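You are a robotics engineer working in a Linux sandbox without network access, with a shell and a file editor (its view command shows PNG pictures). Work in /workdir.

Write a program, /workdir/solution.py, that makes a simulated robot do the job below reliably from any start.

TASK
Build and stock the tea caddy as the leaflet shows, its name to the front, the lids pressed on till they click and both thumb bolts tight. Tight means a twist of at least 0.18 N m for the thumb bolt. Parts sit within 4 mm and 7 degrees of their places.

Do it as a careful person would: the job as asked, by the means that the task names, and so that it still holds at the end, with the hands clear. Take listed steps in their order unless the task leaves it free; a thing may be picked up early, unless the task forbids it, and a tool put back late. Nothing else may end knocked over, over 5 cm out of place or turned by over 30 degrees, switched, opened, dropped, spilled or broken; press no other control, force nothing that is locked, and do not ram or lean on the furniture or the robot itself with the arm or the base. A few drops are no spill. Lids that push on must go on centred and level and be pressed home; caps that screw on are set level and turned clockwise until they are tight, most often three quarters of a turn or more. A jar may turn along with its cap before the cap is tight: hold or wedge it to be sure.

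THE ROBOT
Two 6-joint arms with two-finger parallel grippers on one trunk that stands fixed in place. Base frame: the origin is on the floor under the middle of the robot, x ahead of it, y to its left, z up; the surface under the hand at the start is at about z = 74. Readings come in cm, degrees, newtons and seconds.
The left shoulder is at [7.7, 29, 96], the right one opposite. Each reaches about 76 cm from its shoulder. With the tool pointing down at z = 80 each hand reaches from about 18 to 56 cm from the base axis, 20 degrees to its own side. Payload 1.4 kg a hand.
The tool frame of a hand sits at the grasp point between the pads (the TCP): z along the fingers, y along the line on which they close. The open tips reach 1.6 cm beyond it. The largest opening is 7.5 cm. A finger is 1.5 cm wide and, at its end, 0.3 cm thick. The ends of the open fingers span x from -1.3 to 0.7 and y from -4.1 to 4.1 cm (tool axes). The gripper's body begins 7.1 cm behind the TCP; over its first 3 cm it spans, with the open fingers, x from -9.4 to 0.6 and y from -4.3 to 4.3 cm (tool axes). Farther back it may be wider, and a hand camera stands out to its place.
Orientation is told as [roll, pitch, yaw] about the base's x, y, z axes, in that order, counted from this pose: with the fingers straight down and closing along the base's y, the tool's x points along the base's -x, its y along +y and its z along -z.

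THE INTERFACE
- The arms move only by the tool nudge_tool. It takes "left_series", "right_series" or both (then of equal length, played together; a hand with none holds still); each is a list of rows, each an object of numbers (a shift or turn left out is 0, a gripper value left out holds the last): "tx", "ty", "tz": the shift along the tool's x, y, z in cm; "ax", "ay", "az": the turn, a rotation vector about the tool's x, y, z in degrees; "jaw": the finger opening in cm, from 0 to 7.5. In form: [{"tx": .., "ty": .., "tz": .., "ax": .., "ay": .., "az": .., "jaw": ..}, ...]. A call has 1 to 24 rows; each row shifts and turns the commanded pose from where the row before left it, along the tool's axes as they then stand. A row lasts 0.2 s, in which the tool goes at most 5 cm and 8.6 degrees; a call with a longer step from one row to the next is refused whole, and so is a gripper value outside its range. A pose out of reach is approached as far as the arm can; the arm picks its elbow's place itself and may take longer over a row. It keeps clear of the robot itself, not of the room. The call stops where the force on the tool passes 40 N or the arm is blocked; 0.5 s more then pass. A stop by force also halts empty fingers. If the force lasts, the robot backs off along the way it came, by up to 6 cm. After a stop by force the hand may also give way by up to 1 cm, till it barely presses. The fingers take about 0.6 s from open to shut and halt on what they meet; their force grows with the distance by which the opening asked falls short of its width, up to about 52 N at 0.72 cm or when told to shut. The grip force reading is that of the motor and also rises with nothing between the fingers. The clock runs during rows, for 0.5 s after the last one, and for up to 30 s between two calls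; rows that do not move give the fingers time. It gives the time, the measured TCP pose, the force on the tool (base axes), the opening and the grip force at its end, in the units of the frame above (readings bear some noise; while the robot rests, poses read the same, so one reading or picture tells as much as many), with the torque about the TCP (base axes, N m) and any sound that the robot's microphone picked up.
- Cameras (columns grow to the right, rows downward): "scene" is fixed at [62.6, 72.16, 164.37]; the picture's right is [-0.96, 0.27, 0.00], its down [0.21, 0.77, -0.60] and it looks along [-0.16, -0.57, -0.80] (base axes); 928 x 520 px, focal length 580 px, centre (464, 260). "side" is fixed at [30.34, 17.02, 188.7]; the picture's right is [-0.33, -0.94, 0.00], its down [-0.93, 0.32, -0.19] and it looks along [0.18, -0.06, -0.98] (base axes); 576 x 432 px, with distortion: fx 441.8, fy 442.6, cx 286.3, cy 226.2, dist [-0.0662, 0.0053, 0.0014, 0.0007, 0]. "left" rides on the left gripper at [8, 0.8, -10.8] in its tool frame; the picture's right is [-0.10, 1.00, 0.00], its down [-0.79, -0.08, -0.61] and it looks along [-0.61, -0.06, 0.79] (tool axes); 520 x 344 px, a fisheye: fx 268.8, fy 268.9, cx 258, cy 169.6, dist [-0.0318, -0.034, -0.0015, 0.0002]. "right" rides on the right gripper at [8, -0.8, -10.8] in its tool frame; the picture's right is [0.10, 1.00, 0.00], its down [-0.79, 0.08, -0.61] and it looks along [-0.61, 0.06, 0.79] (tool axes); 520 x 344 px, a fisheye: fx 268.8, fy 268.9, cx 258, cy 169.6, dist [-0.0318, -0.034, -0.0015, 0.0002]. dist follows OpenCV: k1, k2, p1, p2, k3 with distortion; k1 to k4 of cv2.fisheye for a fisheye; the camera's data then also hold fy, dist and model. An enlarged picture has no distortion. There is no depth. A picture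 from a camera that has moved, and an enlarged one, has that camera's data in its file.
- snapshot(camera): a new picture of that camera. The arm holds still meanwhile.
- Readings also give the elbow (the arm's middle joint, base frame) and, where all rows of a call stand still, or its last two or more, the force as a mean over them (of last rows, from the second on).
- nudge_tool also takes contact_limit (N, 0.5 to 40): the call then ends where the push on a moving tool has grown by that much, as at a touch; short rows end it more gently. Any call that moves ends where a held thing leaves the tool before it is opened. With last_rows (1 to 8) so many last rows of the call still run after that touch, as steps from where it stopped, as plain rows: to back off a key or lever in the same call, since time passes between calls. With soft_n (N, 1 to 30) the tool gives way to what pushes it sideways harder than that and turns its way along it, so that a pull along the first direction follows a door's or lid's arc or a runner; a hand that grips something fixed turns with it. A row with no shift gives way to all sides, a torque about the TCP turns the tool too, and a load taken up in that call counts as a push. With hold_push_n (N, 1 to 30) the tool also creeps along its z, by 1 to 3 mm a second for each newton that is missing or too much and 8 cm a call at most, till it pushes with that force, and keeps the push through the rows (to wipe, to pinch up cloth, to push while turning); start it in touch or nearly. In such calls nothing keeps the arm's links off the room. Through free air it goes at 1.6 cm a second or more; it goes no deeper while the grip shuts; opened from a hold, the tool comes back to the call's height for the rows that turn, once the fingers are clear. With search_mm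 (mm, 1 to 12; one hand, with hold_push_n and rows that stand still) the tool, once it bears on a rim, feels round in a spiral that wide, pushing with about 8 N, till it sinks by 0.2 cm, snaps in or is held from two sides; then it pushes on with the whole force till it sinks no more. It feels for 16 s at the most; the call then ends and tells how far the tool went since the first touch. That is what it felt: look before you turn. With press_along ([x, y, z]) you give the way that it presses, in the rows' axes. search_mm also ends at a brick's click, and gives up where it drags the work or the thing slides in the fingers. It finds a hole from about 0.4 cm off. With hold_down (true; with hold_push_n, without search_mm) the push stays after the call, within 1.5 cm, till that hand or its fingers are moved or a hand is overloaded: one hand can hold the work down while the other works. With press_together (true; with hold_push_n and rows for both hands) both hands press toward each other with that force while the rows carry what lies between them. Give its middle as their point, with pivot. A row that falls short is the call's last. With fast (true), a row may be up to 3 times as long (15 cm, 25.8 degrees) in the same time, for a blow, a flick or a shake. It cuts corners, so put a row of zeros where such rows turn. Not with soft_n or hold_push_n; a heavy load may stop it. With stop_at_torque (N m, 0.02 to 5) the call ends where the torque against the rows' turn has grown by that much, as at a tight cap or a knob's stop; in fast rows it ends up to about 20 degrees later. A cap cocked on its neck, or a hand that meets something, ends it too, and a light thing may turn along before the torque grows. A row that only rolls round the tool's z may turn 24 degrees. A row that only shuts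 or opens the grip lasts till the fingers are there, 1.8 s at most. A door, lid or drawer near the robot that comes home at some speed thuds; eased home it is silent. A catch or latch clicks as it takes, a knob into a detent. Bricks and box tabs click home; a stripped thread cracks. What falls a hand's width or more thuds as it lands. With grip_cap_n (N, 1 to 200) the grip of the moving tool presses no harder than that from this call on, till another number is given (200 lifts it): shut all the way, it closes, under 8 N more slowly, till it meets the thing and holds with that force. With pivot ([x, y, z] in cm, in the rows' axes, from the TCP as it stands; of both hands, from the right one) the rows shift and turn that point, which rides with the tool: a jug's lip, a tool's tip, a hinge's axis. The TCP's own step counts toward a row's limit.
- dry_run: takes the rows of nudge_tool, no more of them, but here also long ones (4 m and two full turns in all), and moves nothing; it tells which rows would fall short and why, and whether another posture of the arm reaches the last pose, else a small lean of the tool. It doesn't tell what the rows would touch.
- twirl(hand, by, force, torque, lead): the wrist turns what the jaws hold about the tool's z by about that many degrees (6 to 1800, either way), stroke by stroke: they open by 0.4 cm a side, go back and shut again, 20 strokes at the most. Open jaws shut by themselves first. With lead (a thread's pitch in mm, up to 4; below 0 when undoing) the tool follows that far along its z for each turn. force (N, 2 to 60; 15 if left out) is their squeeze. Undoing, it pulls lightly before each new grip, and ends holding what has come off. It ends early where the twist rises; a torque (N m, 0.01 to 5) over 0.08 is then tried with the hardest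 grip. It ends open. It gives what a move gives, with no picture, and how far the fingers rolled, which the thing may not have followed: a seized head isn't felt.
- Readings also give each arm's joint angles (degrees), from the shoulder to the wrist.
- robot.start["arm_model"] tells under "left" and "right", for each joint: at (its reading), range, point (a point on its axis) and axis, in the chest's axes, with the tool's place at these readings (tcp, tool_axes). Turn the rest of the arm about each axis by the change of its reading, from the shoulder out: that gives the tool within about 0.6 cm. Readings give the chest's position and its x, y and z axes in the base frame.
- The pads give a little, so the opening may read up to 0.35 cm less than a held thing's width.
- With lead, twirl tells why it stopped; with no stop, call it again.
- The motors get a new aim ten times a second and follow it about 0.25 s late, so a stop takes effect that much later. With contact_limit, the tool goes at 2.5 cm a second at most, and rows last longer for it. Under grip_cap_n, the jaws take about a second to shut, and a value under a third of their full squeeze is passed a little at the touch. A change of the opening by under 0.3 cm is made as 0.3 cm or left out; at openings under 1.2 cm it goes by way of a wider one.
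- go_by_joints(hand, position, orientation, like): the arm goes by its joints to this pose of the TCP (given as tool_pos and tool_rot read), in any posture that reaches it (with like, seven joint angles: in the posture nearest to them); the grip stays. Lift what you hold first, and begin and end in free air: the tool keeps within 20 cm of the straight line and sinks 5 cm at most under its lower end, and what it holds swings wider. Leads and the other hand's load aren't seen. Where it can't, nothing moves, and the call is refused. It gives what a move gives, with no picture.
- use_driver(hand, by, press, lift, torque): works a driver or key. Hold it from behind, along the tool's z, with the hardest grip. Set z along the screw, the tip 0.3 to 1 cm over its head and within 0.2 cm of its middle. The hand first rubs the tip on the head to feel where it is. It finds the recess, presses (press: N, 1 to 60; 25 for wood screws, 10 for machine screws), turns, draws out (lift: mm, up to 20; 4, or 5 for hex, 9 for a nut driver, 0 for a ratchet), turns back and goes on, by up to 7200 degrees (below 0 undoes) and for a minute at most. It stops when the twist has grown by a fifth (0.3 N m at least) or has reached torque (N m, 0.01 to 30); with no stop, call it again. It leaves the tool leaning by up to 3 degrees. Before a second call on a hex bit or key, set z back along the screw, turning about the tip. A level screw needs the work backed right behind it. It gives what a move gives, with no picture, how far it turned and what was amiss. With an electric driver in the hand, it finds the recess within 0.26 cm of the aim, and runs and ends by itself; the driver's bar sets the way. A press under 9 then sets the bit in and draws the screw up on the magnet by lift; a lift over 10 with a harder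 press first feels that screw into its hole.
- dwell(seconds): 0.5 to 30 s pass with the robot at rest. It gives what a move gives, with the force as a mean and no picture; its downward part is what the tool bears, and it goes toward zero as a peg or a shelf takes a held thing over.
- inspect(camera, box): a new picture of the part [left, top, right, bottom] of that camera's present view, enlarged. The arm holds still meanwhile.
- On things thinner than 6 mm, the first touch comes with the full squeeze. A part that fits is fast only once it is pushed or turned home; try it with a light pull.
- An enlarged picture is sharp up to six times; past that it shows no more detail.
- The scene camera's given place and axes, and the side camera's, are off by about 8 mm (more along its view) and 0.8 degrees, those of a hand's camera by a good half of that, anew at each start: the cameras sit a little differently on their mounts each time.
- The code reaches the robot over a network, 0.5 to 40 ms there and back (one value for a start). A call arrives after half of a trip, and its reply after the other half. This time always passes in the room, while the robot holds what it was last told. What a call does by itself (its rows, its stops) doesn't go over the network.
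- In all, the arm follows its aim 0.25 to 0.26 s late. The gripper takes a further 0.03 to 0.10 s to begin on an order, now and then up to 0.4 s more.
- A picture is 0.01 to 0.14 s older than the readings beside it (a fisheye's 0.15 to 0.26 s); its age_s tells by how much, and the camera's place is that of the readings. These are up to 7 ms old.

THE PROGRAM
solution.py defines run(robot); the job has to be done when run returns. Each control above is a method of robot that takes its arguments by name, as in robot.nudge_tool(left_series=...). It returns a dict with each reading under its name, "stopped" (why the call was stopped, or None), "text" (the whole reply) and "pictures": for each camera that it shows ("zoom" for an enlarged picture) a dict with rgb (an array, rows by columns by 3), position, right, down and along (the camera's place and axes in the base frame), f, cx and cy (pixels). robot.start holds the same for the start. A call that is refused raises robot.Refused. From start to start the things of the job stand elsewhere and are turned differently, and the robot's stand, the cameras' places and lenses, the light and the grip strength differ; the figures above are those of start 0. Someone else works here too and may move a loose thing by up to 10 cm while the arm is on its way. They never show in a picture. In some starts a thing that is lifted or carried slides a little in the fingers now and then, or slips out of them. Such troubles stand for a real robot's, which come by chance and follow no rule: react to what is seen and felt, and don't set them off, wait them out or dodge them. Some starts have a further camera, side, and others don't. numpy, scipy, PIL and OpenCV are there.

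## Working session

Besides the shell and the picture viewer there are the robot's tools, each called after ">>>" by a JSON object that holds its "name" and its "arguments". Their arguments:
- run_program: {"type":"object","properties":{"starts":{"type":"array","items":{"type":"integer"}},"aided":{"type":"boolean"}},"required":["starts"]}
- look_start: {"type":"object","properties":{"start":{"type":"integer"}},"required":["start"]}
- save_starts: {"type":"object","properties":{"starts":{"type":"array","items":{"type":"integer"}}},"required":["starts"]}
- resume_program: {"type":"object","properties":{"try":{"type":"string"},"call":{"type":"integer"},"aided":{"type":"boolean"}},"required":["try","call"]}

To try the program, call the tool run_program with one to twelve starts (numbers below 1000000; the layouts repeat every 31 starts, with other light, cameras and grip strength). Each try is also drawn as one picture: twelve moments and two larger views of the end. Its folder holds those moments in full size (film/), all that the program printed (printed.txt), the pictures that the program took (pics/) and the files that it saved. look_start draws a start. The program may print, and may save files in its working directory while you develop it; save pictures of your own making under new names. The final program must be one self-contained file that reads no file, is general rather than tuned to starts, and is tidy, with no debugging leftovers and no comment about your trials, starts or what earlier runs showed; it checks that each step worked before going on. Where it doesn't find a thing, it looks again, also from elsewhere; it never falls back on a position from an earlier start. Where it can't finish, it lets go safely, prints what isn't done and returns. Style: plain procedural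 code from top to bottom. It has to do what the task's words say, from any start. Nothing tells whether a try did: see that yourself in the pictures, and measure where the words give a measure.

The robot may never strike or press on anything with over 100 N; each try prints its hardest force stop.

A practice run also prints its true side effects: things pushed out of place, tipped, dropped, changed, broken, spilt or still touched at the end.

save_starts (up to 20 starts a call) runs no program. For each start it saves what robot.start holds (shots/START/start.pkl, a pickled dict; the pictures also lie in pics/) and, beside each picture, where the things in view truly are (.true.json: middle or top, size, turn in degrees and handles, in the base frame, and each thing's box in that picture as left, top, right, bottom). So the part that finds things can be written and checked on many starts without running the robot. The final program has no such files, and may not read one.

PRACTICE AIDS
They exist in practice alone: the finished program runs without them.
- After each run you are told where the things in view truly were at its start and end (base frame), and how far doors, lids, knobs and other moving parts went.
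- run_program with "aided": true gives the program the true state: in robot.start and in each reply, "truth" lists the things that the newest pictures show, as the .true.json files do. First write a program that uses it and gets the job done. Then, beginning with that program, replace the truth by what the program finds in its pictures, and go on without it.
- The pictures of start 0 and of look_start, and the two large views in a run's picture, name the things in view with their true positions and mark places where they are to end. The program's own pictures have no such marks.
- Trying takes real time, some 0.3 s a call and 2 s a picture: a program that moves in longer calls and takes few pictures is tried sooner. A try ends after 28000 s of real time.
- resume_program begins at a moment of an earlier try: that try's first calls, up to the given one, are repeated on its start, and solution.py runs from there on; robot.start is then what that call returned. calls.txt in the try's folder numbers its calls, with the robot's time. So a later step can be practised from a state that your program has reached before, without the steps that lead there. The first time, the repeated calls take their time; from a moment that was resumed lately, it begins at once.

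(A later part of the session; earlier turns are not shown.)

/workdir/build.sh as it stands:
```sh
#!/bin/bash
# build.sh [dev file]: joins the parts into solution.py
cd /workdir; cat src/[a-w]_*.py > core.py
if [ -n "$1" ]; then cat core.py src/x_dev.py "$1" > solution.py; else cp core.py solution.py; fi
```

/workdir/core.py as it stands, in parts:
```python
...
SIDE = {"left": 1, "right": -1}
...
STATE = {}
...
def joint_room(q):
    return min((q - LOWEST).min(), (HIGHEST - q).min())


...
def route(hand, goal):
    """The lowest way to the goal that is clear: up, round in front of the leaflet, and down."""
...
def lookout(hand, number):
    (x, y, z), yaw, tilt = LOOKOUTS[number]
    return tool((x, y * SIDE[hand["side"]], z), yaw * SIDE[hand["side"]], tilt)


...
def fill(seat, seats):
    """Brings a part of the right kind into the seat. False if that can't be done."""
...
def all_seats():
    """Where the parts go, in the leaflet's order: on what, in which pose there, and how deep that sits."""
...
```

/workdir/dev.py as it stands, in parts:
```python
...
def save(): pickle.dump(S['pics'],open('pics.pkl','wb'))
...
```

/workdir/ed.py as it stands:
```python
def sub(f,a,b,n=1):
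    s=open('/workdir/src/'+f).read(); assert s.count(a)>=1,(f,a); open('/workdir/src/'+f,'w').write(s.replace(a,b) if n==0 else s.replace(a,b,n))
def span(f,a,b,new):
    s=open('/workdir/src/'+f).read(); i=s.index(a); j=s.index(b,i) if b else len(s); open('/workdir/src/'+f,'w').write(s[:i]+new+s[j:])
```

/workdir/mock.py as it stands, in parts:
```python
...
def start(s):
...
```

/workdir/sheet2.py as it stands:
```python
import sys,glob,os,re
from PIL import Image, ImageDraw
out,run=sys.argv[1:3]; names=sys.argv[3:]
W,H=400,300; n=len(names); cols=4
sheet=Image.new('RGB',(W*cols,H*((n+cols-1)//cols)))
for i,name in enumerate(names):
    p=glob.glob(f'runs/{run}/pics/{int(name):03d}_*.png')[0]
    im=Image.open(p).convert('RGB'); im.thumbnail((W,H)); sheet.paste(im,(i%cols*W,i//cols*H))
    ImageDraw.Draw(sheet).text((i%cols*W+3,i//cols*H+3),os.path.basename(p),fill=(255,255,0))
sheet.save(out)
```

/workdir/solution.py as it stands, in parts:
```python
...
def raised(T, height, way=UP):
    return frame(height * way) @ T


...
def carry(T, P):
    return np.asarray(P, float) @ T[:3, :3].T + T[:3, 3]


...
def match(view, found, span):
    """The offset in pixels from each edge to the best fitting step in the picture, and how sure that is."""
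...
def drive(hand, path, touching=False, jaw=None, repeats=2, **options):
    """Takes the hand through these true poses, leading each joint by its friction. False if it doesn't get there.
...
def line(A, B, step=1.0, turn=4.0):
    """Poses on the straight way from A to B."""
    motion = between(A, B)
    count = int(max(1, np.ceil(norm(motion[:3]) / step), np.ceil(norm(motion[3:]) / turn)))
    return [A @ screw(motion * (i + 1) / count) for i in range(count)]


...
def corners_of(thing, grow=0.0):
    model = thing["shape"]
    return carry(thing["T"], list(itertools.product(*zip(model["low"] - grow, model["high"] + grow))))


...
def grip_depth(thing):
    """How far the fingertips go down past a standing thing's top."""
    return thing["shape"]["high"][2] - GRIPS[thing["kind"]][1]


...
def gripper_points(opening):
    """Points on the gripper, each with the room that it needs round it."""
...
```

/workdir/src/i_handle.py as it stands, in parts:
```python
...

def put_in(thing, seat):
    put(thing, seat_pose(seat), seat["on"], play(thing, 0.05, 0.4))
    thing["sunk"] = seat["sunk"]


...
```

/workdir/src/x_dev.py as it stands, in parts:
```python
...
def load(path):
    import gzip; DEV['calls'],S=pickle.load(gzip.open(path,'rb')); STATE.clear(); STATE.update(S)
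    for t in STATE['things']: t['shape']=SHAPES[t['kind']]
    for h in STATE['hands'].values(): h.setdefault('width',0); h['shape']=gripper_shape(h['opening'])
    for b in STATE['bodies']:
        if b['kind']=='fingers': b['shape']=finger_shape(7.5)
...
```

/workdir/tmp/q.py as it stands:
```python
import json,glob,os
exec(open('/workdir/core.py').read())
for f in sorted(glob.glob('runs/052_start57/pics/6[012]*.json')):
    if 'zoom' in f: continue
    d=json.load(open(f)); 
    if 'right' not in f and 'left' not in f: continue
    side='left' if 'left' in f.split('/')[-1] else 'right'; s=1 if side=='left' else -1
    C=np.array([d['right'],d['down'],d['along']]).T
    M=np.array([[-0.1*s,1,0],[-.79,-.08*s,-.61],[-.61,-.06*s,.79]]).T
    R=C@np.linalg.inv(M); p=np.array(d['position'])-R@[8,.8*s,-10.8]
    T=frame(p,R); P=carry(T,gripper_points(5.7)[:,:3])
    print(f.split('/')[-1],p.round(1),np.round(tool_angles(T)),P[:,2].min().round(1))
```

View /workdir/tmp/s.png

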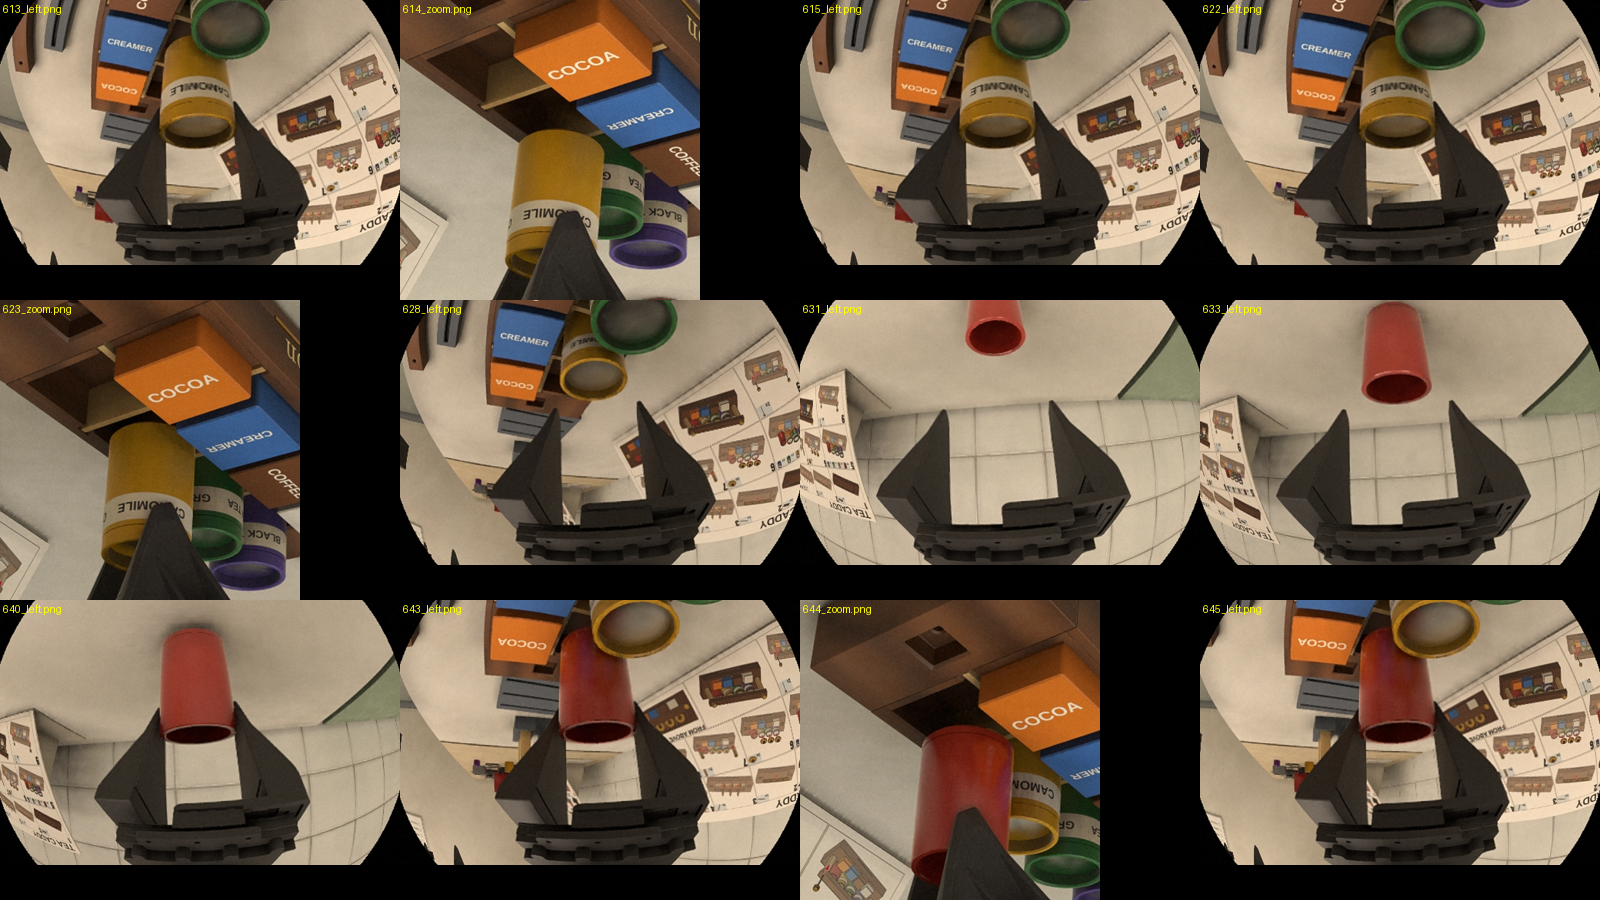

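```bash
cd /workdir && sed -i "s/6\[012\]\*/6[5-9]*/" tmp/q.py && python3 tmp/q.py; python3 sheet2.py tmp/s.png 052_start57 $(ls runs/052_start57/pics | grep png | awk -F_ '$1>=657 && $1<=700 {print $1+0}' | head -12)
```

```text
651_left.json [ 49.5 -10.9  85.4] [-55.  36.  -2.] 83.6
657_left.json [ 49.6 -11.   85.7] [-54.  36.  -2.] 83.9
662_left.json [ 49.8 -11.2  82.5] [-54.  34.  -3.] 80.7
667_left.json [ 49.6 -11.   84.4] [-54.  36.  -3.] 82.6
669_left.json [48.7 22.5 84.3] [-13.  15.  -2.] 82.5
673_left.json [39.7 22.6 83.6] [-13.   8.  -1.] 81.9
674_left.json [39.7 22.6 83.6] [-13.   8.  -1.] 81.9
678_right.json [ 30.  -35.7 102.2] [52. 31. -2.] 100.4
679_left.json [39.7 22.6 83.6] [-13.   8.  -1.] 81.9
682_left.json [30.1 27.2 84. ] [ 2. 11. -1.] 82.2
685_left.json [30.1 27.2 84. ] [ 2. 11. -1.] 82.2
689_right.json [ 30.  -35.7 102.2] [52. 31. -2.] 100.4
690_left.json [30.1 27.2 84. ] [ 2. 11. -1.] 82.2
694_left.json [ 22.1  43.8 103.8] [17. 16.  0.] 102.1
695_right.json [ 22.1 -44.  103.4] [-14.  13.  -2.] 101.6
699_right.json [ 30.  -35.9 101.5] [50. 31. -0.] 99.7
```

View /workdir/tmp/s.png

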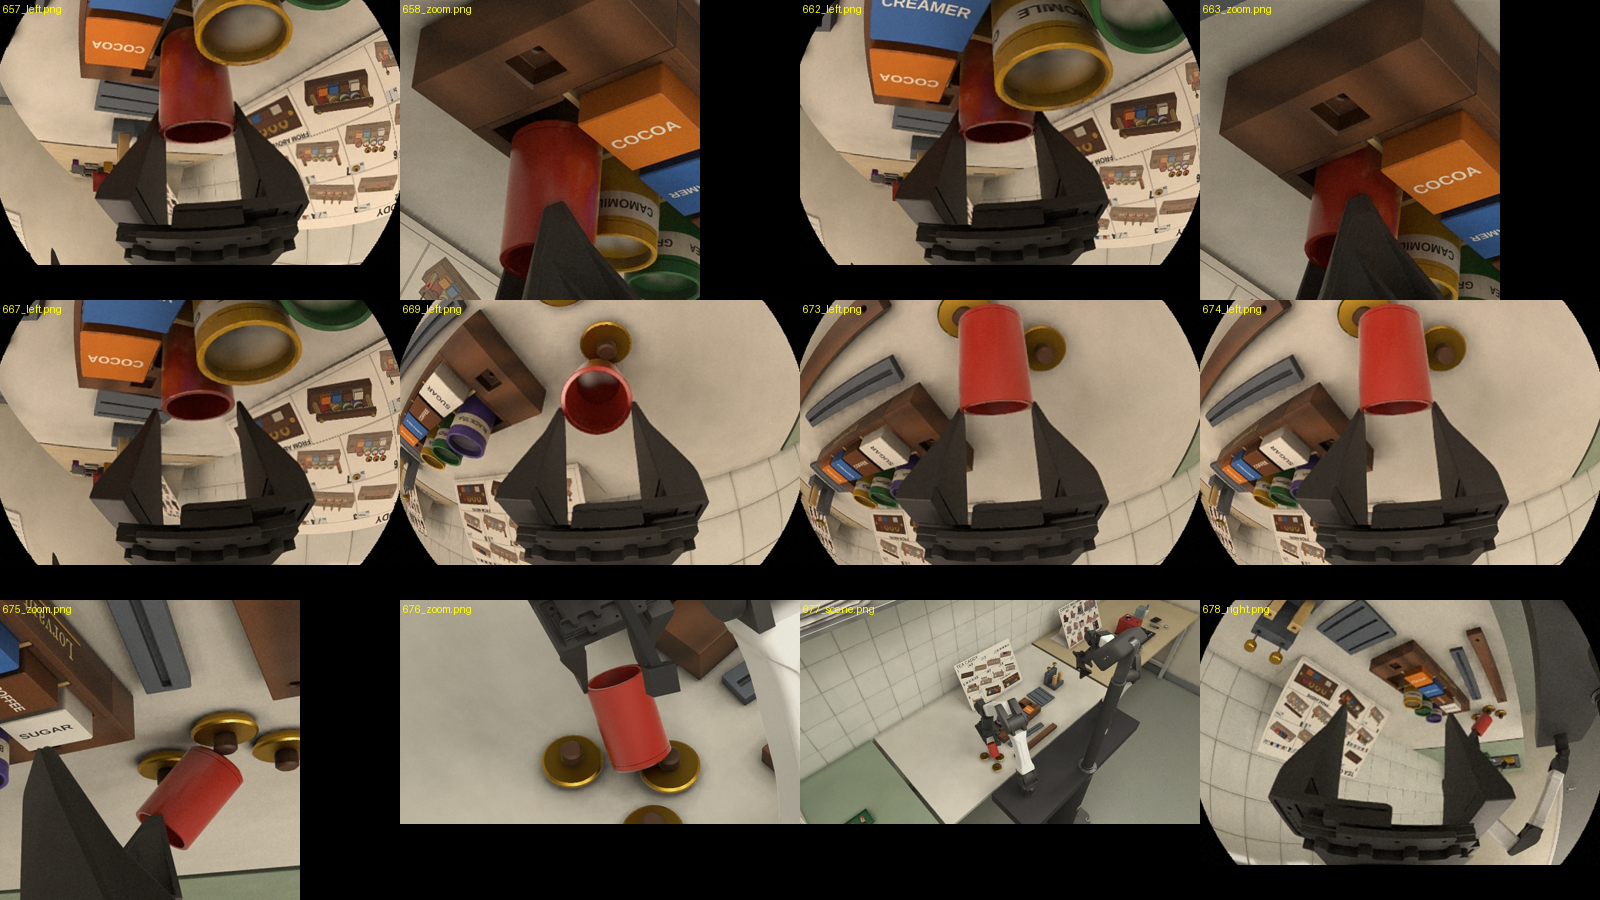

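```bash
cd /workdir && cat > tmp/p.py <<'EOF'
from ed import *
sub('i_handle.py','''    put_in(thing, seat)
    drive(hand, line(hand["T"], raised(hand["T"], grip_depth(thing) + 2)))
''','''    put_in(thing, seat)
    depth = corners_of(thing)[:, 2].max() - carry(hand["T"], gripper_points(7.5)[:, :3])[:, 2].min()
    drive(hand, line(hand["T"], raised(hand["T"], max(depth, grip_depth(thing)) + 2)))
''')
EOF
PYTHONPATH=. python3 tmp/p.py && ./build.sh && grep -n "def corners_of" -A6 solution.py; awk 'length>120' solution.py; python3 -m py_compile solution.py; cat tmp/m3.py; ls tmp/S*.pkl | tr '\n' ' '
```

```text
948:def corners_of(thing, grow=0.0):
949-    model = thing["shape"]
950-    return carry(thing["T"], list(itertools.product(*zip(model["low"] - grow, model["high"] + grow))))
951-
952-
953-def middle_of(thing):
954-    return carry(thing["T"], thing["shape"]["middle"])
import sys,gzip
exec(open('/workdir/mock.py').read().split("if __name__")[0])
_,S=pickle.load(gzip.open(sys.argv[1])); S.pop('robot',None); pickle.dump(S,open(f'/workdir/tmp/S{sys.argv[2]}.pkl','wb'))
m=start(sys.argv[2]); seats=all_seats()
for t in known(): print(t['kind'],t['T'][:3,3],'%.0f'%heading(t['T'][:,0]))
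_ins=insert
def insert(hand,seat,early):
    STATE['heard']='snap'; return _ins(hand,seat,early)
for s in seats: print(s['kind'],fill(s,seats),flush=True)
tmp/S0.pkl tmp/S1.pkl tmp/S10.pkl tmp/S13.pkl tmp/S14.pkl tmp/S18.pkl tmp/S2.pkl tmp/S25.pkl tmp/S28.pkl tmp/S3.pkl tmp/S4.pkl tmp/S5.pkl tmp/S6.pkl tmp/S8.pkl 
```

```bash
cd /workdir && export OMP_NUM_THREADS=1; (timeout 240 python3 tmp/m3.py runs/053_start28/state_survey.pkl 28 > tmp/o28.txt 2>&1 &) ; cat > tmp/m6.py <<'EOF'
import sys,gzip,glob
exec(open('/workdir/mock.py').read().split("if __name__")[0])
for f in sorted(glob.glob('shots/*/start.pkl')):
    d=pickle.load(open(f,'rb')); 
    print(f.split('/')[1],[round(float(joint_room(np.array(d[s+'_joint angles'])[[0,1,3,4,5,6]]*1.0 if s=='left' else np.array(d[s+'_joint angles'])[[0,1,3,4,5,6]]*[-1,1,1,1,1,-1])),1) for s in SIDE],end='; ')
m=start('28')
for h in STATE['hands'].values():
    for n in range(4): print(h['side'],n,route(h,lookout(h,n)) is not None)
_lg=let_go
def let_go(hand,seat):
    t=hand['holds']; z=hand['T'][2,3]; r=_lg(hand,seat); print('   rise',t['kind'],round(hand['T'][2,3]-z,1),round(grip_depth(t)+2,1),flush=True); return r
_ins=insert
def insert(hand,seat,early):
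    STATE['heard']='snap'; return _ins(hand,seat,early)
m=start('0'); seats=all_seats()
for s in seats[:1]+seats[4:]: print(s['kind'],fill(s,seats),flush=True)
EOF
timeout 200 python3 tmp/m6.py; cat tmp/o28.txt | tail -22
```

```text
0 [6.7, 8.6]; 1 [8.3, 7.5]; 10 [8.6, 8.3]; 11 [6.8, 8.4]; 12 [7.3, 0.9]; 13 [7.9, 8.6]; 14 [7.0, 7.9]; 15 [5.9, 8.2]; 16 [5.3, 8.0]; 17 [6.1, 6.2]; 18 [7.0, 6.7]; 19 [-0.4, 8.4]; 2 [4.2, 7.1]; 25 [4.5, 7.0]; 26 [8.7, -0.1]; 3 [3.6, 8.6]; 4 [1.3, 8.8]; 5 [7.0, 8.7]; 6 [7.3, 7.9]; 7 [7.0, 8.5]; 8 [8.8, 8.4]; 9 [5.9, 7.2]; left 0 True
left 1 True
left 2 True
left 3 True
right 0 True
right 1 True
right 2 True
right 3 True
   rise long divider 4.1 3.7
long divider True
   rise sugar 3.8 3.5
   rise sugar 3.9 3.5
sugar True
   rise coffee 3.9 3.5
coffee True
   rise creamer 3.5 3.5
creamer True
   rise cocoa 3.9 3.5
cocoa True
   rise black tea 4.4 4.0
black tea True
   rise green tea 4.4 4.0
green tea True
   rise camomile 4.4 4.0
camomile True
   rise beaker 4.4 4.0
beaker True
   rise lid 3.5 3.1
lid True
   rise lid 3.5 3.1
lid True
   rise lid 3.5 3.1
lid True
   rise post 4.8 4.4
   rise post 4.8 4.4
post True
   rise post 4.8 4.4
post True
   rise bar 4.0 3.6
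bar True
   rise bolt 3.6 3.2
   rise bolt 3.6 3.2
bolt True
   rise bolt 3.6 3.2
bolt True
lid [48.15 51.3  74.  ] -0
beaker [60.65 48.37 74.  ] -0
sugar [67.56  1.52 74.  ] 33
coffee [ 41.53 -21.34  74.  ] 30
creamer [ 38.41 -10.33  74.  ] 4
cocoa [33.85 -2.25 74.  ] 1
black tea [62.75 23.97 74.  ] -0
green tea [58.39 62.48 74.  ] -0
camomile [50.13 43.52 74.  ] -0
long divider True
short divider True
short divider True
short divider True
sugar True
coffee True
creamer True
cocoa True
black tea True
green tea True
camomile True
beaker True
lid True
```

```bash
cd /workdir && sleep 20; tail -8 tmp/o28.txt; pkill -f m3.py; ./build.sh && cp solution.py tmp/solution_054.py && awk 'length>120' solution.py && python3 -m py_compile solution.py && grep -n "open(\|pickle\|truth\|DEV" solution.py
```

```text
lid True
lid True
lid True
post True
post True
bar True
bolt True
bolt True
```

>>> {"name": "run_program", "arguments": {"starts": [59,88,56,43]}}

```text
start 59: the program ran to its end; ended at 1905 s after 1231 calls; force stops 0; side effects: none; picture: runs/054_start59/film.png
truly, at the start (base frame, cm): tea caddy middle [50.4, 15.3, 76.0], turned -90.0 degrees; long divider middle [38.4, 16.9, 75.8], turned -93.0 degrees; short divider middle [55.1, -8.6, 75.8], turned -84.0 degrees; short divider middle [55.5, -12.8, 75.8], turned -84.0 degrees; short divider middle [55.9, -17.0, 75.8], turned -84.0 degrees; sugar carton middle [67.8, 0.1, 76.3], turned -147.0 degrees; coffee carton middle [41.6, -22.6, 76.3], turned -150.0 degrees; creamer carton middle [38.6, -11.6, 76.3], turned -176.0 degrees; cocoa carton middle [34.1, -3.6, 76.3], turned 1.0 degrees; black tea tin middle [62.9, 22.4, 77.7], turned -100.0 degrees; green tea tin middle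 [58.7, 60.8, 77.7], turned 114.0 degrees; camomile tin middle [50.4, 42.0, 77.7], turned 119.0 degrees; spoon beaker middle [60.9, 46.7, 77.7], turned 157.0 degrees; handle post middle [53.9, -26.4, 79.2], turned -101.0 degrees; handle post middle [52.8, -31.9, 79.2], turned -101.0 degrees; handle bar middle [28.7, 20.7, 75.0], turned -90.0 degrees
truly, at the end (base frame, cm): tea caddy middle [49.6, 15.5, 76.0], turned -93.0 degrees; long divider middle [49.6, 15.6, 76.6], turned -93.0 degrees; short divider middle [49.9, 21.4, 76.6], turned -93.0 degrees; sugar carton middle [47.1, 24.4, 77.5], turned -3.0 degrees; coffee carton middle [46.9, 18.7, 77.5], turned 177.0 degrees; creamer carton middle [46.6, 12.7, 77.5], turned 177.0 degrees; cocoa carton middle [46.3, 7.0, 77.5], turned -3.0 degrees; black tea tin middle [53.0, 24.0, 78.9], turned -102.0 degrees; green tea tin middle [52.7, 18.2, 78.9], turned 21.0 degrees; camomile tin middle [52.4, 12.6, 78.9], turned 54.0 degrees; spoon beaker middle [52.1, 6.6, 78.9], turned 81.0 degrees; handle post middle [50.3, 29.7, 81.6], turned -2.0 degrees; handle post middle [48.9, 1.3, 81.6], turned -93.0 degrees; handle bar middle [49.5, 15.5, 86.8], turned -93.0 degrees; tin lid middle [53.0, 24.0, 83.2], turned -108.0 degrees; tin lid middle [52.7, 18.2, 83.2], turned -124.0 degrees
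Long divider in place after 104 s.
Short divider in place after 166 s.
Short divider in place after 313 s.
Short divider in place after 366 s.
Sugar in place after 519 s.
Coffee in place after 630 s.
Creamer in place after 736 s.
Cocoa in place after 778 s.
Black tea in place after 817 s.
Green tea in place after 857 s.
Camomile in place after 895 s.
Beaker in place after 955 s.
Lid in place after 999 s.
Lid in place after 1069 s.
Lid in place after 1143 s.
Post in place after 1230 s.
Post in place after 1286 s.
Bar in place after 1365 s.
Bolt in place after 1455 s.
Bolt in place after 1499 s.
Bolt tight: 0.40 N m.
Bolt tight: 0.39 N m.
The tea caddy is built and stocked.

start 88: the program ran to its end; ended at 1334 s after 889 calls; force stops 0; side effects: none; picture: runs/054_start88/film.png
truly, at the start (base frame, cm): tea caddy middle [46.5, -2.0, 76.0], turned -87.0 degrees; long divider middle [34.7, 0.5, 75.8], turned -95.0 degrees; short divider middle [49.7, -24.2, 75.8], turned -92.0 degrees; short divider middle [49.5, -28.4, 75.8], turned -92.0 degrees; short divider middle [49.4, -32.6, 75.8], turned -92.0 degrees; sugar carton middle [61.4, -10.3, 76.3], turned 157.0 degrees; coffee carton middle [31.1, -31.5, 76.3], turned -39.0 degrees; creamer carton middle [64.0, -41.7, 76.3], turned -152.0 degrees; cocoa carton middle [35.6, -42.8, 76.3], turned 80.0 degrees; black tea tin middle [61.4, 2.6, 77.7], turned 82.0 degrees; green tea tin middle [70.3, 18.3, 77.7], turned 65.0 degrees; camomile tin middle [53.4, 36.5, 77.7], turned -101.0 degrees; spoon beaker middle [62.8, 37.7, 77.7], turned -115.0 degrees; handle post middle [49.3, -41.0, 79.2], turned -87.0 degrees; handle post middle [49.6, -46.6, 79.2], turned -87.0 degrees;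 handle bar middle [27.6, -0.2, 75.0], turned -90.0 degrees
truly, at the end (base frame, cm): tea caddy middle [46.5, -2.0, 76.0], turned -87.0 degrees; long divider middle [46.5, -2.0, 76.6], turned -87.0 degrees; short divider middle [46.2, 3.7, 76.6], turned -87.0 degrees; sugar carton middle [43.3, 6.6, 77.5], turned -177.0 degrees; coffee carton middle [43.6, 0.6, 77.5], turned 93.0 degrees; creamer carton middle [43.8, -5.1, 77.5], turned 4.0 degrees; cocoa carton middle [44.1, -10.9, 77.5], turned -177.0 degrees; black tea tin middle [49.0, 6.8, 78.9], turned 84.0 degrees; green tea tin middle [49.2, 0.9, 78.9], turned 8.0 degrees; camomile tin middle [49.6, -4.8, 78.9], turned -159.0 degrees; spoon beaker middle [49.9, -10.6, 78.9], turned -178.0 degrees; handle post middle [47.1, -16.2, 81.6], turned -87.0 degrees; handle post middle [45.8, 12.1, 81.6], turned -87.0 degrees; handle bar middle [46.4, -2.0, 86.8], turned -87.0 degrees; tin lid middle [49.2, 0.9, 83.2], turned -12.0 degrees; tin lid middle [49.0, 6.8, 83.2], turned -28.0 degrees
Long divider in place after 92 s.
Short divider in place after 137 s.
Short divider in place after 179 s.
Short divider in place after 218 s.
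Sugar in place after 260 s.
Coffee in place after 304 s.
Creamer in place after 356 s.
Cocoa in place after 397 s.
Black tea in place after 436 s.
Green tea in place after 476 s.
Camomile in place after 512 s.
Beaker in place after 552 s.
Lid in place after 596 s.
Lid in place after 645 s.
Lid in place after 719 s.
Post in place after 778 s.
Post in place after 814 s.
Bar in place after 869 s.
Bolt in place after 913 s.
Bolt in place after 955 s.
Bolt tight: 0.55 N m.
Bolt tight: 0.56 N m.
The tea caddy is built and stocked.

start 56: the program ran to its end; ended at 1911 s after 1380 calls; force stops 0; side effects: none; picture: runs/054_start56/film.png
truly, at the start (base frame, cm): tea caddy middle [51.5, -1.0, 76.0], turned -92.0 degrees; long divider middle [39.0, -7.2, 75.8], turned -91.0 degrees; short divider middle [56.8, -22.3, 75.8], turned -90.0 degrees; short divider middle [56.8, -26.5, 75.8], turned -90.0 degrees; short divider middle [56.8, -30.7, 75.8], turned -90.0 degrees; sugar carton middle [77.6, -37.0, 76.3], turned -63.0 degrees; coffee carton middle [57.2, -50.0, 76.3], turned 19.0 degrees; creamer carton middle [35.9, -44.5, 76.3], turned -38.0 degrees; cocoa carton middle [67.1, -15.4, 76.3], turned -161.0 degrees; black tea tin middle [69.2, 23.7, 77.7], turned -144.0 degrees; green tea tin middle [52.0, 26.7, 77.7], turned 145.0 degrees; camomile tin middle [65.9, 7.3, 77.7], turned 170.0 degrees; spoon beaker middle [34.7, 33.5, 77.7], turned -112.0 degrees; handle post middle [51.0, -36.7, 79.2], turned -87.0 degrees; handle post middle [51.3, -42.3, 79.2], turned -87.0 degrees; handle bar middle [32.7, 1.0, 75.0], turned -91.0 degrees
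truly, at the end (base frame, cm): tea caddy middle [51.5, -0.9, 76.0], turned -92.0 degrees; short divider middle [51.5, -0.9, 76.6], turned -92.0 degrees; short divider middle [51.7, 4.8, 76.6], turned -92.0 degrees; short divider middle [51.3, -6.7, 76.6], turned -92.0 degrees; sugar carton middle [48.9, 7.9, 77.5], turned -2.0 degrees; coffee carton middle [48.7, 2.1, 77.5], turned 88.0 degrees; creamer carton middle [48.6, -3.7, 77.5], turned 88.0 degrees; cocoa carton middle [48.4, -9.4, 77.5], turned -92.0 degrees; black tea tin middle [54.7, 7.5, 78.9], turned -175.0 degrees; green tea tin middle [54.5, 1.8, 78.9], turned 82.0 degrees; camomile tin middle [54.2, -3.8, 78.9], turned 138.0 degrees; spoon beaker middle [54.1, -9.6, 78.9], turned -114.0 degrees; handle post middle [51.1, -15.1, 81.6], turned -92.0 degrees; handle post middle [52.0, 13.3, 81.6], turned -2.0 degrees; handle bar middle [51.5, -0.9, 86.8], turned -92.0 degrees; tin lid middle [54.5, 1.8, 83.2], turned -123.0 degrees
Long divider in place after 133 s.
Short divider in place after 193 s.
Short divider in place after 238 s.
Short divider in place after 286 s.
Sugar in place after 685 s.
Coffee in place after 742 s.
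Creamer in place after 782 s.
Cocoa in place after 825 s.
Black tea in place after 882 s.
Green tea in place after 921 s.
Camomile in place after 965 s.
Beaker in place after 1052 s.
Lid in place after 1111 s.
Lid in place after 1204 s.
Lid in place after 1267 s.
Post in place after 1303 s.
Post in place after 1350 s.
Bar in place after 1407 s.
Bolt in place after 1464 s.
Bolt in place after 1502 s.
Bolt tight: 0.39 N m.
Bolt tight: 0.44 N m.
The tea caddy is built and stocked.

start 43: the program ran to its end; ended at 1462 s after 950 calls; force stops 0; side effects: none; picture: runs/054_start43/film.png
truly, at the start (base frame, cm): tea caddy middle [43.3, 6.0, 76.0], turned -89.0 degrees; long divider middle [29.3, -1.9, 75.8], turned -90.0 degrees; short divider middle [49.0, -15.5, 75.8], turned -86.0 degrees; short divider middle [49.3, -19.7, 75.8], turned -86.0 degrees; short divider middle [49.6, -23.9, 75.8], turned -86.0 degrees; sugar carton middle [72.0, -27.9, 76.3], turned 73.0 degrees; coffee carton middle [35.8, -31.5, 76.3], turned -3.0 degrees; creamer carton middle [33.2, -40.0, 76.3], turned 156.0 degrees; cocoa carton middle [32.3, -22.6, 76.3], turned -39.0 degrees; black tea tin middle [55.5, 10.0, 77.7], turned 97.0 degrees; green tea tin middle [25.1, 41.6, 77.7], turned 87.0 degrees; camomile tin middle [53.4, 29.3, 77.7], turned -167.0 degrees; spoon beaker middle [65.8, 37.8, 77.7], turned -29.0 degrees; handle post middle [45.8, -33.6, 79.2], turned -109.0 degrees; handle post middle [44.0, -38.9, 79.2], turned -109.0 degrees; handle bar middle [22.3, 2.4, 75.0], turned -84.0 degrees
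truly, at the end (base frame, cm): tea caddy middle [43.2, 6.0, 76.0], turned -90.0 degrees; long divider middle [43.2, 6.1, 76.6], turned -90.0 degrees; short divider middle [43.3, 0.2, 76.6], turned -90.0 degrees; short divider middle [43.3, 6.1, 76.6], turned -90.0 degrees; short divider middle [43.2, 11.8, 76.6], turned -90.0 degrees; sugar carton middle [40.2, 14.6, 77.5], turned -180.0 degrees; coffee carton middle [40.3, 8.9, 77.5], turned 90.0 degrees; creamer carton middle [40.4, 3.2, 77.5], turned -90.0 degrees; cocoa carton middle [40.4, -2.6, 77.5], turned 0.0 degrees; black tea tin middle [46.2, 14.6, 78.9], turned 97.0 degrees; green tea tin middle [46.0, 8.9, 78.9], turned -3.0 degrees; camomile tin middle [46.1, 3.3, 78.9], turned 129.0 degrees; spoon beaker middle [46.3, -2.7, 78.9], turned -104.0 degrees; handle post middle [43.2, 20.2, 81.6], turned 0.0 degrees; handle post middle [43.3, -8.2, 81.6], turned -90.0 degrees; handle bar middle [43.3, 6.0, 86.8], turned -90.0 degrees
Long divider in place after 94 s.
Short divider in place after 181 s.
Short divider in place after 224 s.
Short divider in place after 279 s.
Sugar in place after 366 s.
Coffee in place after 434 s.
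Creamer in place after 474 s.
Cocoa in place after 507 s.
Black tea in place after 550 s.
Green tea in place after 587 s.
Camomile in place after 624 s.
Beaker in place after 670 s.
Lid in place after 710 s.
Lid in place after 760 s.
Lid in place after 832 s.
Post in place after 882 s.
Post in place after 918 s.
Bar in place after 975 s.
Bolt in place after 1041 s.
Bolt in place after 1082 s.
Bolt tight: 0.46 N m.
Bolt tight: 0.44 N m.
The tea caddy is built and stocked.
```

```bash
cd /workdir; cat endsheet.py; ls runs/054_start59/film; python3 endsheet.py tmp/end.png 054_start59 054_start88 054_start56 054_start43; cp tmp/end.png tmp/end1.png; python3 endsheet.py tmp/end2.png 046_start24 046_start27 052_start29 052_start30
```

```text
import sys,glob,os,re
from PIL import Image, ImageDraw
runs=sys.argv[2:]
W,H=400,300
sheet=Image.new('RGB',(W*4,H*len(runs)))
for r,run in enumerate(runs):
    pics=sorted(glob.glob(f'runs/{run}/pics/*.png'),key=lambda p:int(re.match(r'\d+',os.path.basename(p)).group()))
    last=pics[-1:]+pics[-4:-3]+pics[-9:-8]
    film=sorted(glob.glob(f'runs/{run}/film/*.png'))[-1]
    for c,p in enumerate(last+[film]):
        im=Image.open(p).convert('RGB'); im.thumbnail((W,H)); sheet.paste(im,(c*W,r*H))
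        ImageDraw.Draw(sheet).text((c*W+3,r*H+3),run[-7:]+' '+os.path.basename(p),fill=(255,255,0))
sheet.save(sys.argv[1])
00_0s.png
01_59s.png
02_99s.png
03_207s.png
04_325s.png
05_457s.png
06_727s.png
07_949s.png
08_1118s.png
09_1379s.png
10_1617s.png
11_1905s.png
```

View /workdir/tmp/end1.png

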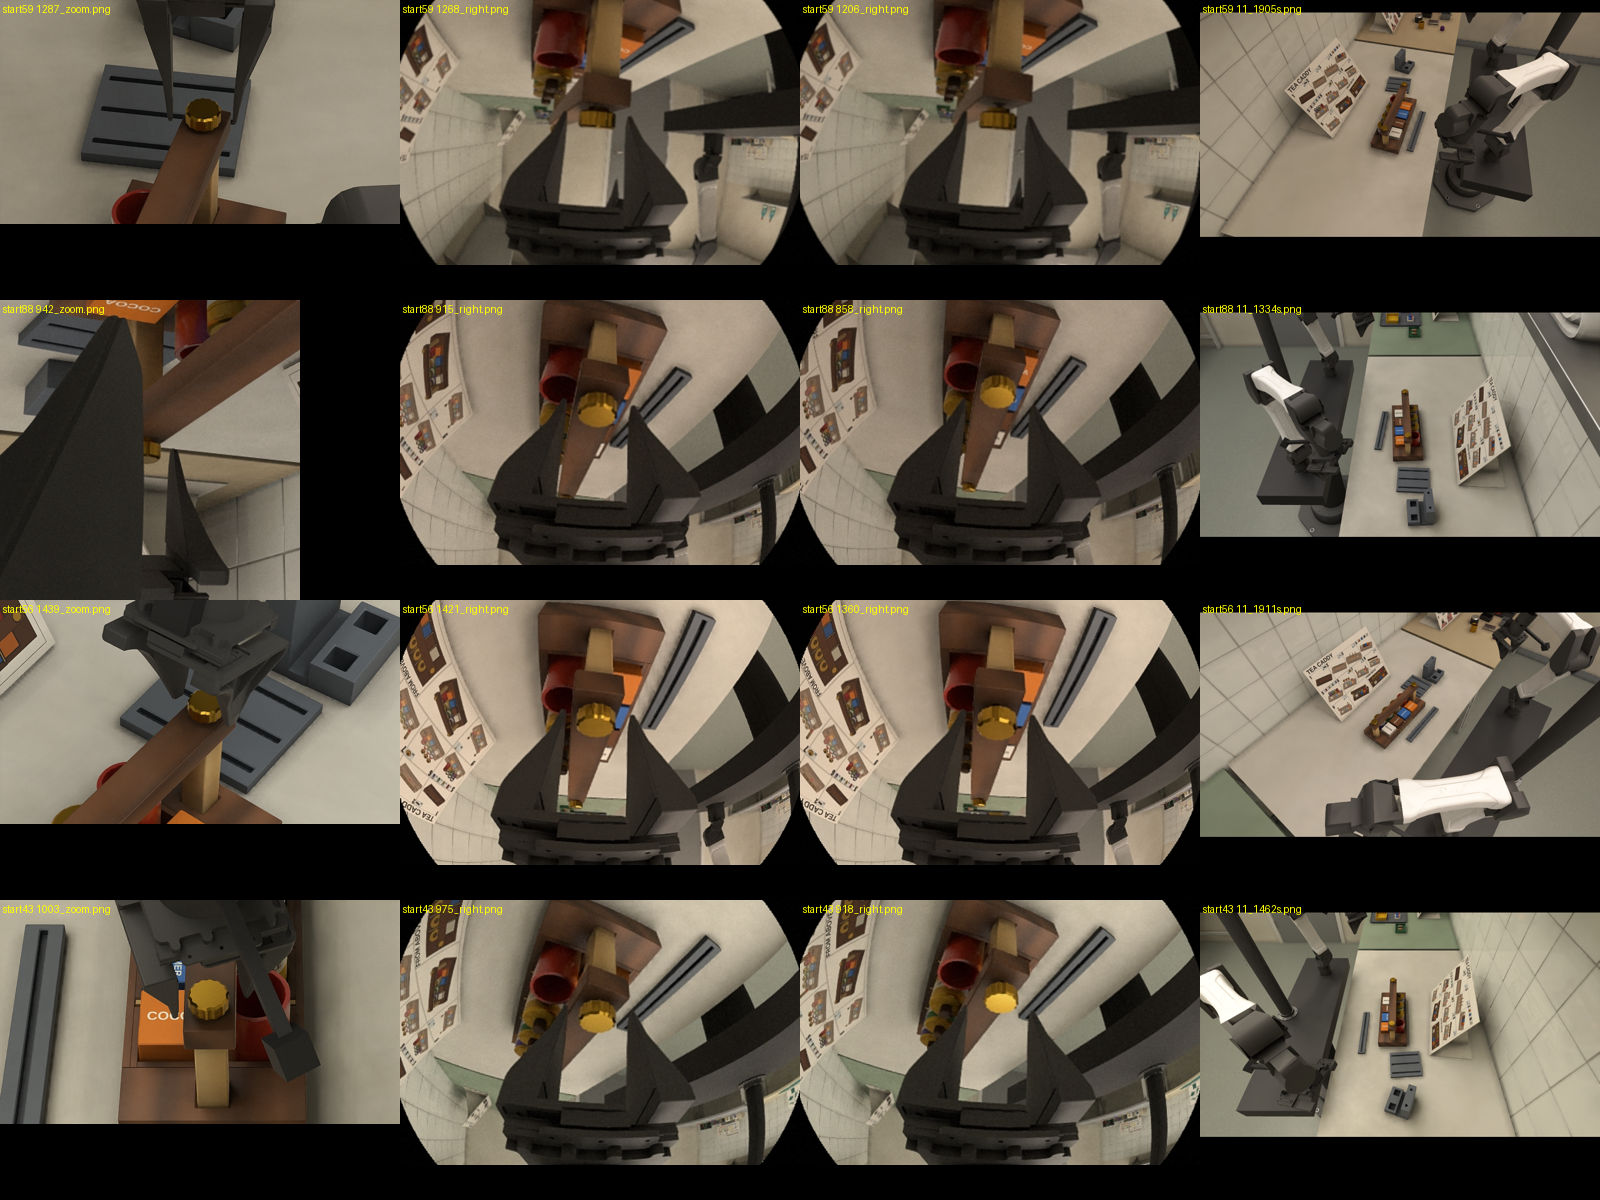

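View /workdir/tmp/end2.png

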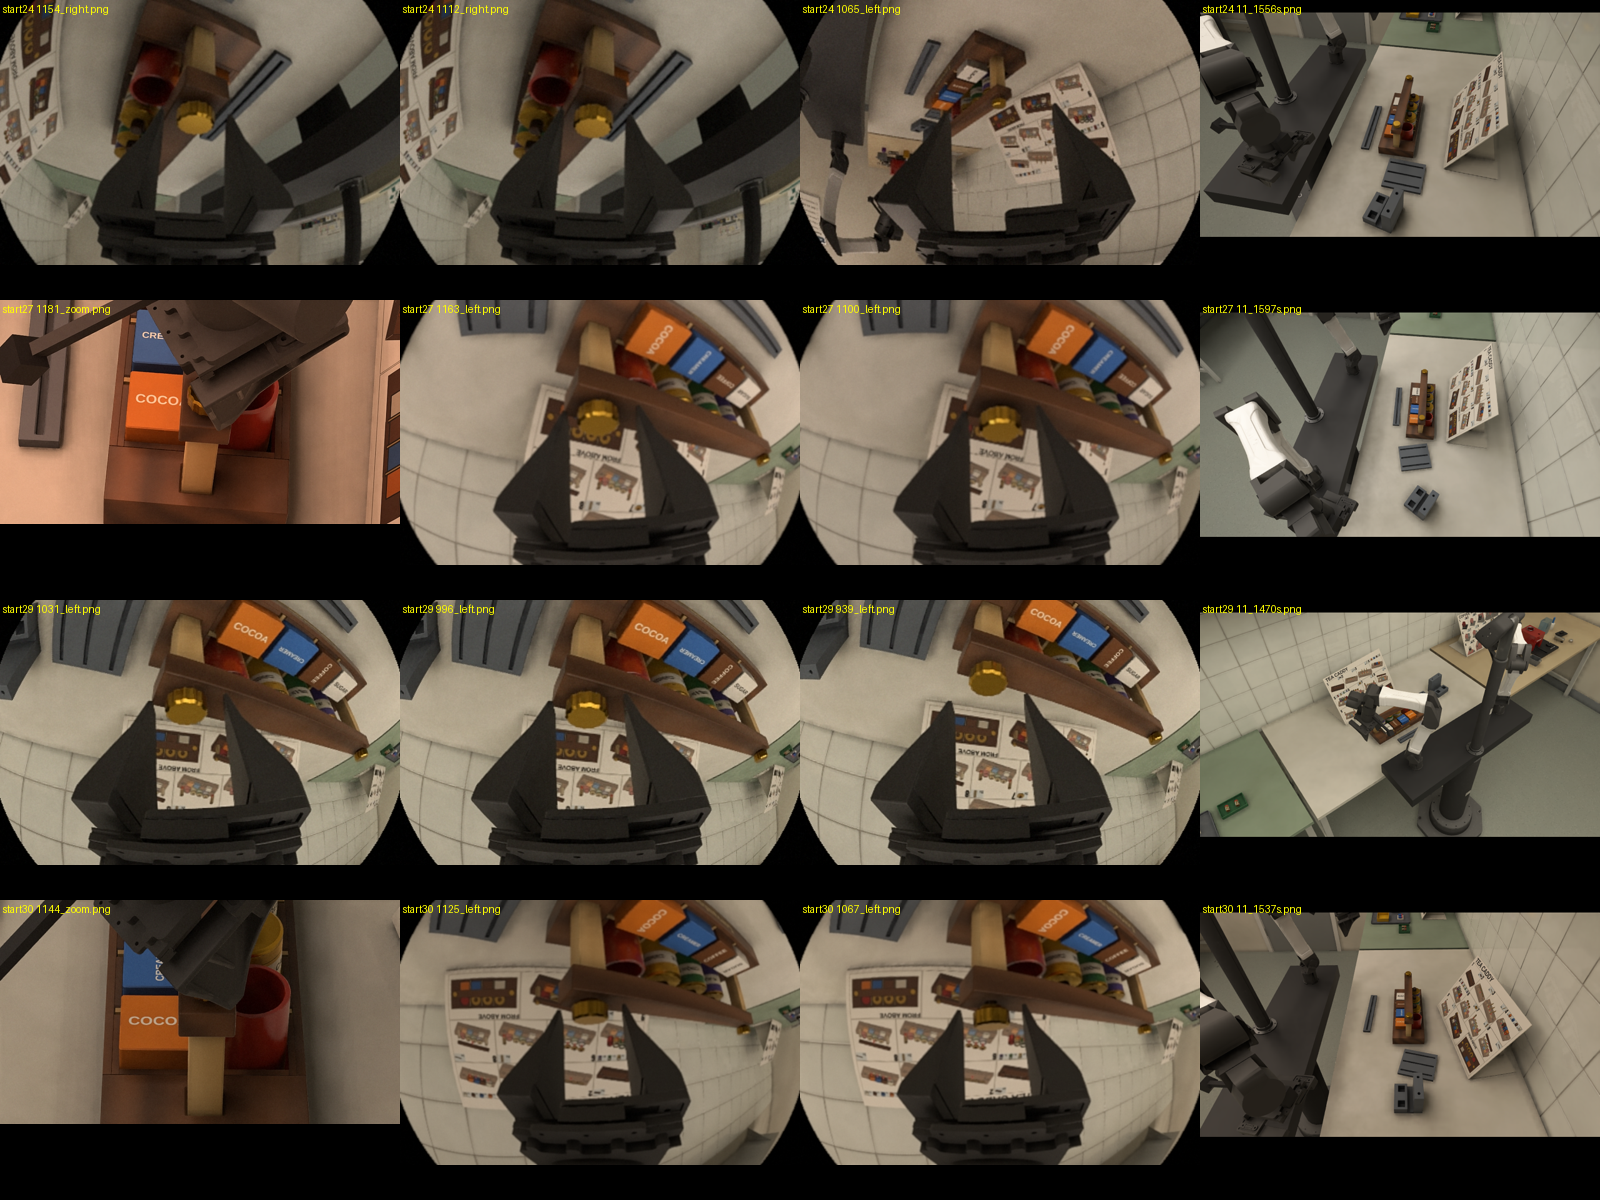

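```bash
cd /workdir && cat > tmp/v.py <<'EOF'
from PIL import Image, ImageDraw
import glob,re,os
sheet=Image.new('RGB',(1600,1200))
for r,s in enumerate((59,88,56,43)):
    run=f'runs/054_start{s}'
    t=[int(x) for x in re.findall(r'Lid in place after (\d+)',open(run+'/printed.txt').read())]
    calls=[l.split() for l in open(run+'/calls.txt')]
    pics=sorted(glob.glob(run+'/pics/*.png'),key=lambda p:int(re.match(r'\d+',os.path.basename(p)).group()))
    times=[float(c[1]) for c in calls if c[3] in('snapshot','inspect')]
    off=len(pics)-len(times)
    pick=[pics[off+max(i for i,x in enumerate(times) if x<=tt+0.6)] for tt in t]
    tp=int(re.findall(r'Post in place after (\d+)',open(run+'/printed.txt').read())[0])
    pick.append([p for p,x in zip(pics[off:],times) if x<=tp+.6 and 'zoom' not in p][-1])
    for c,p in enumerate(pick):
        im=Image.open(p).convert('RGB'); im.thumbnail((400,300)); sheet.paste(im,(c*400,r*300))
        ImageDraw.Draw(sheet).text((c*400+3,r*300+3),f'{s} '+os.path.basename(p),fill=(255,255,0))
sheet.save('tmp/lids.png')
EOF
python3 tmp/v.py; cmp solution.py tmp/solution_054.py && cmp solution.py runs/054_start59/solution.py && echo same
```

```text
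same
```

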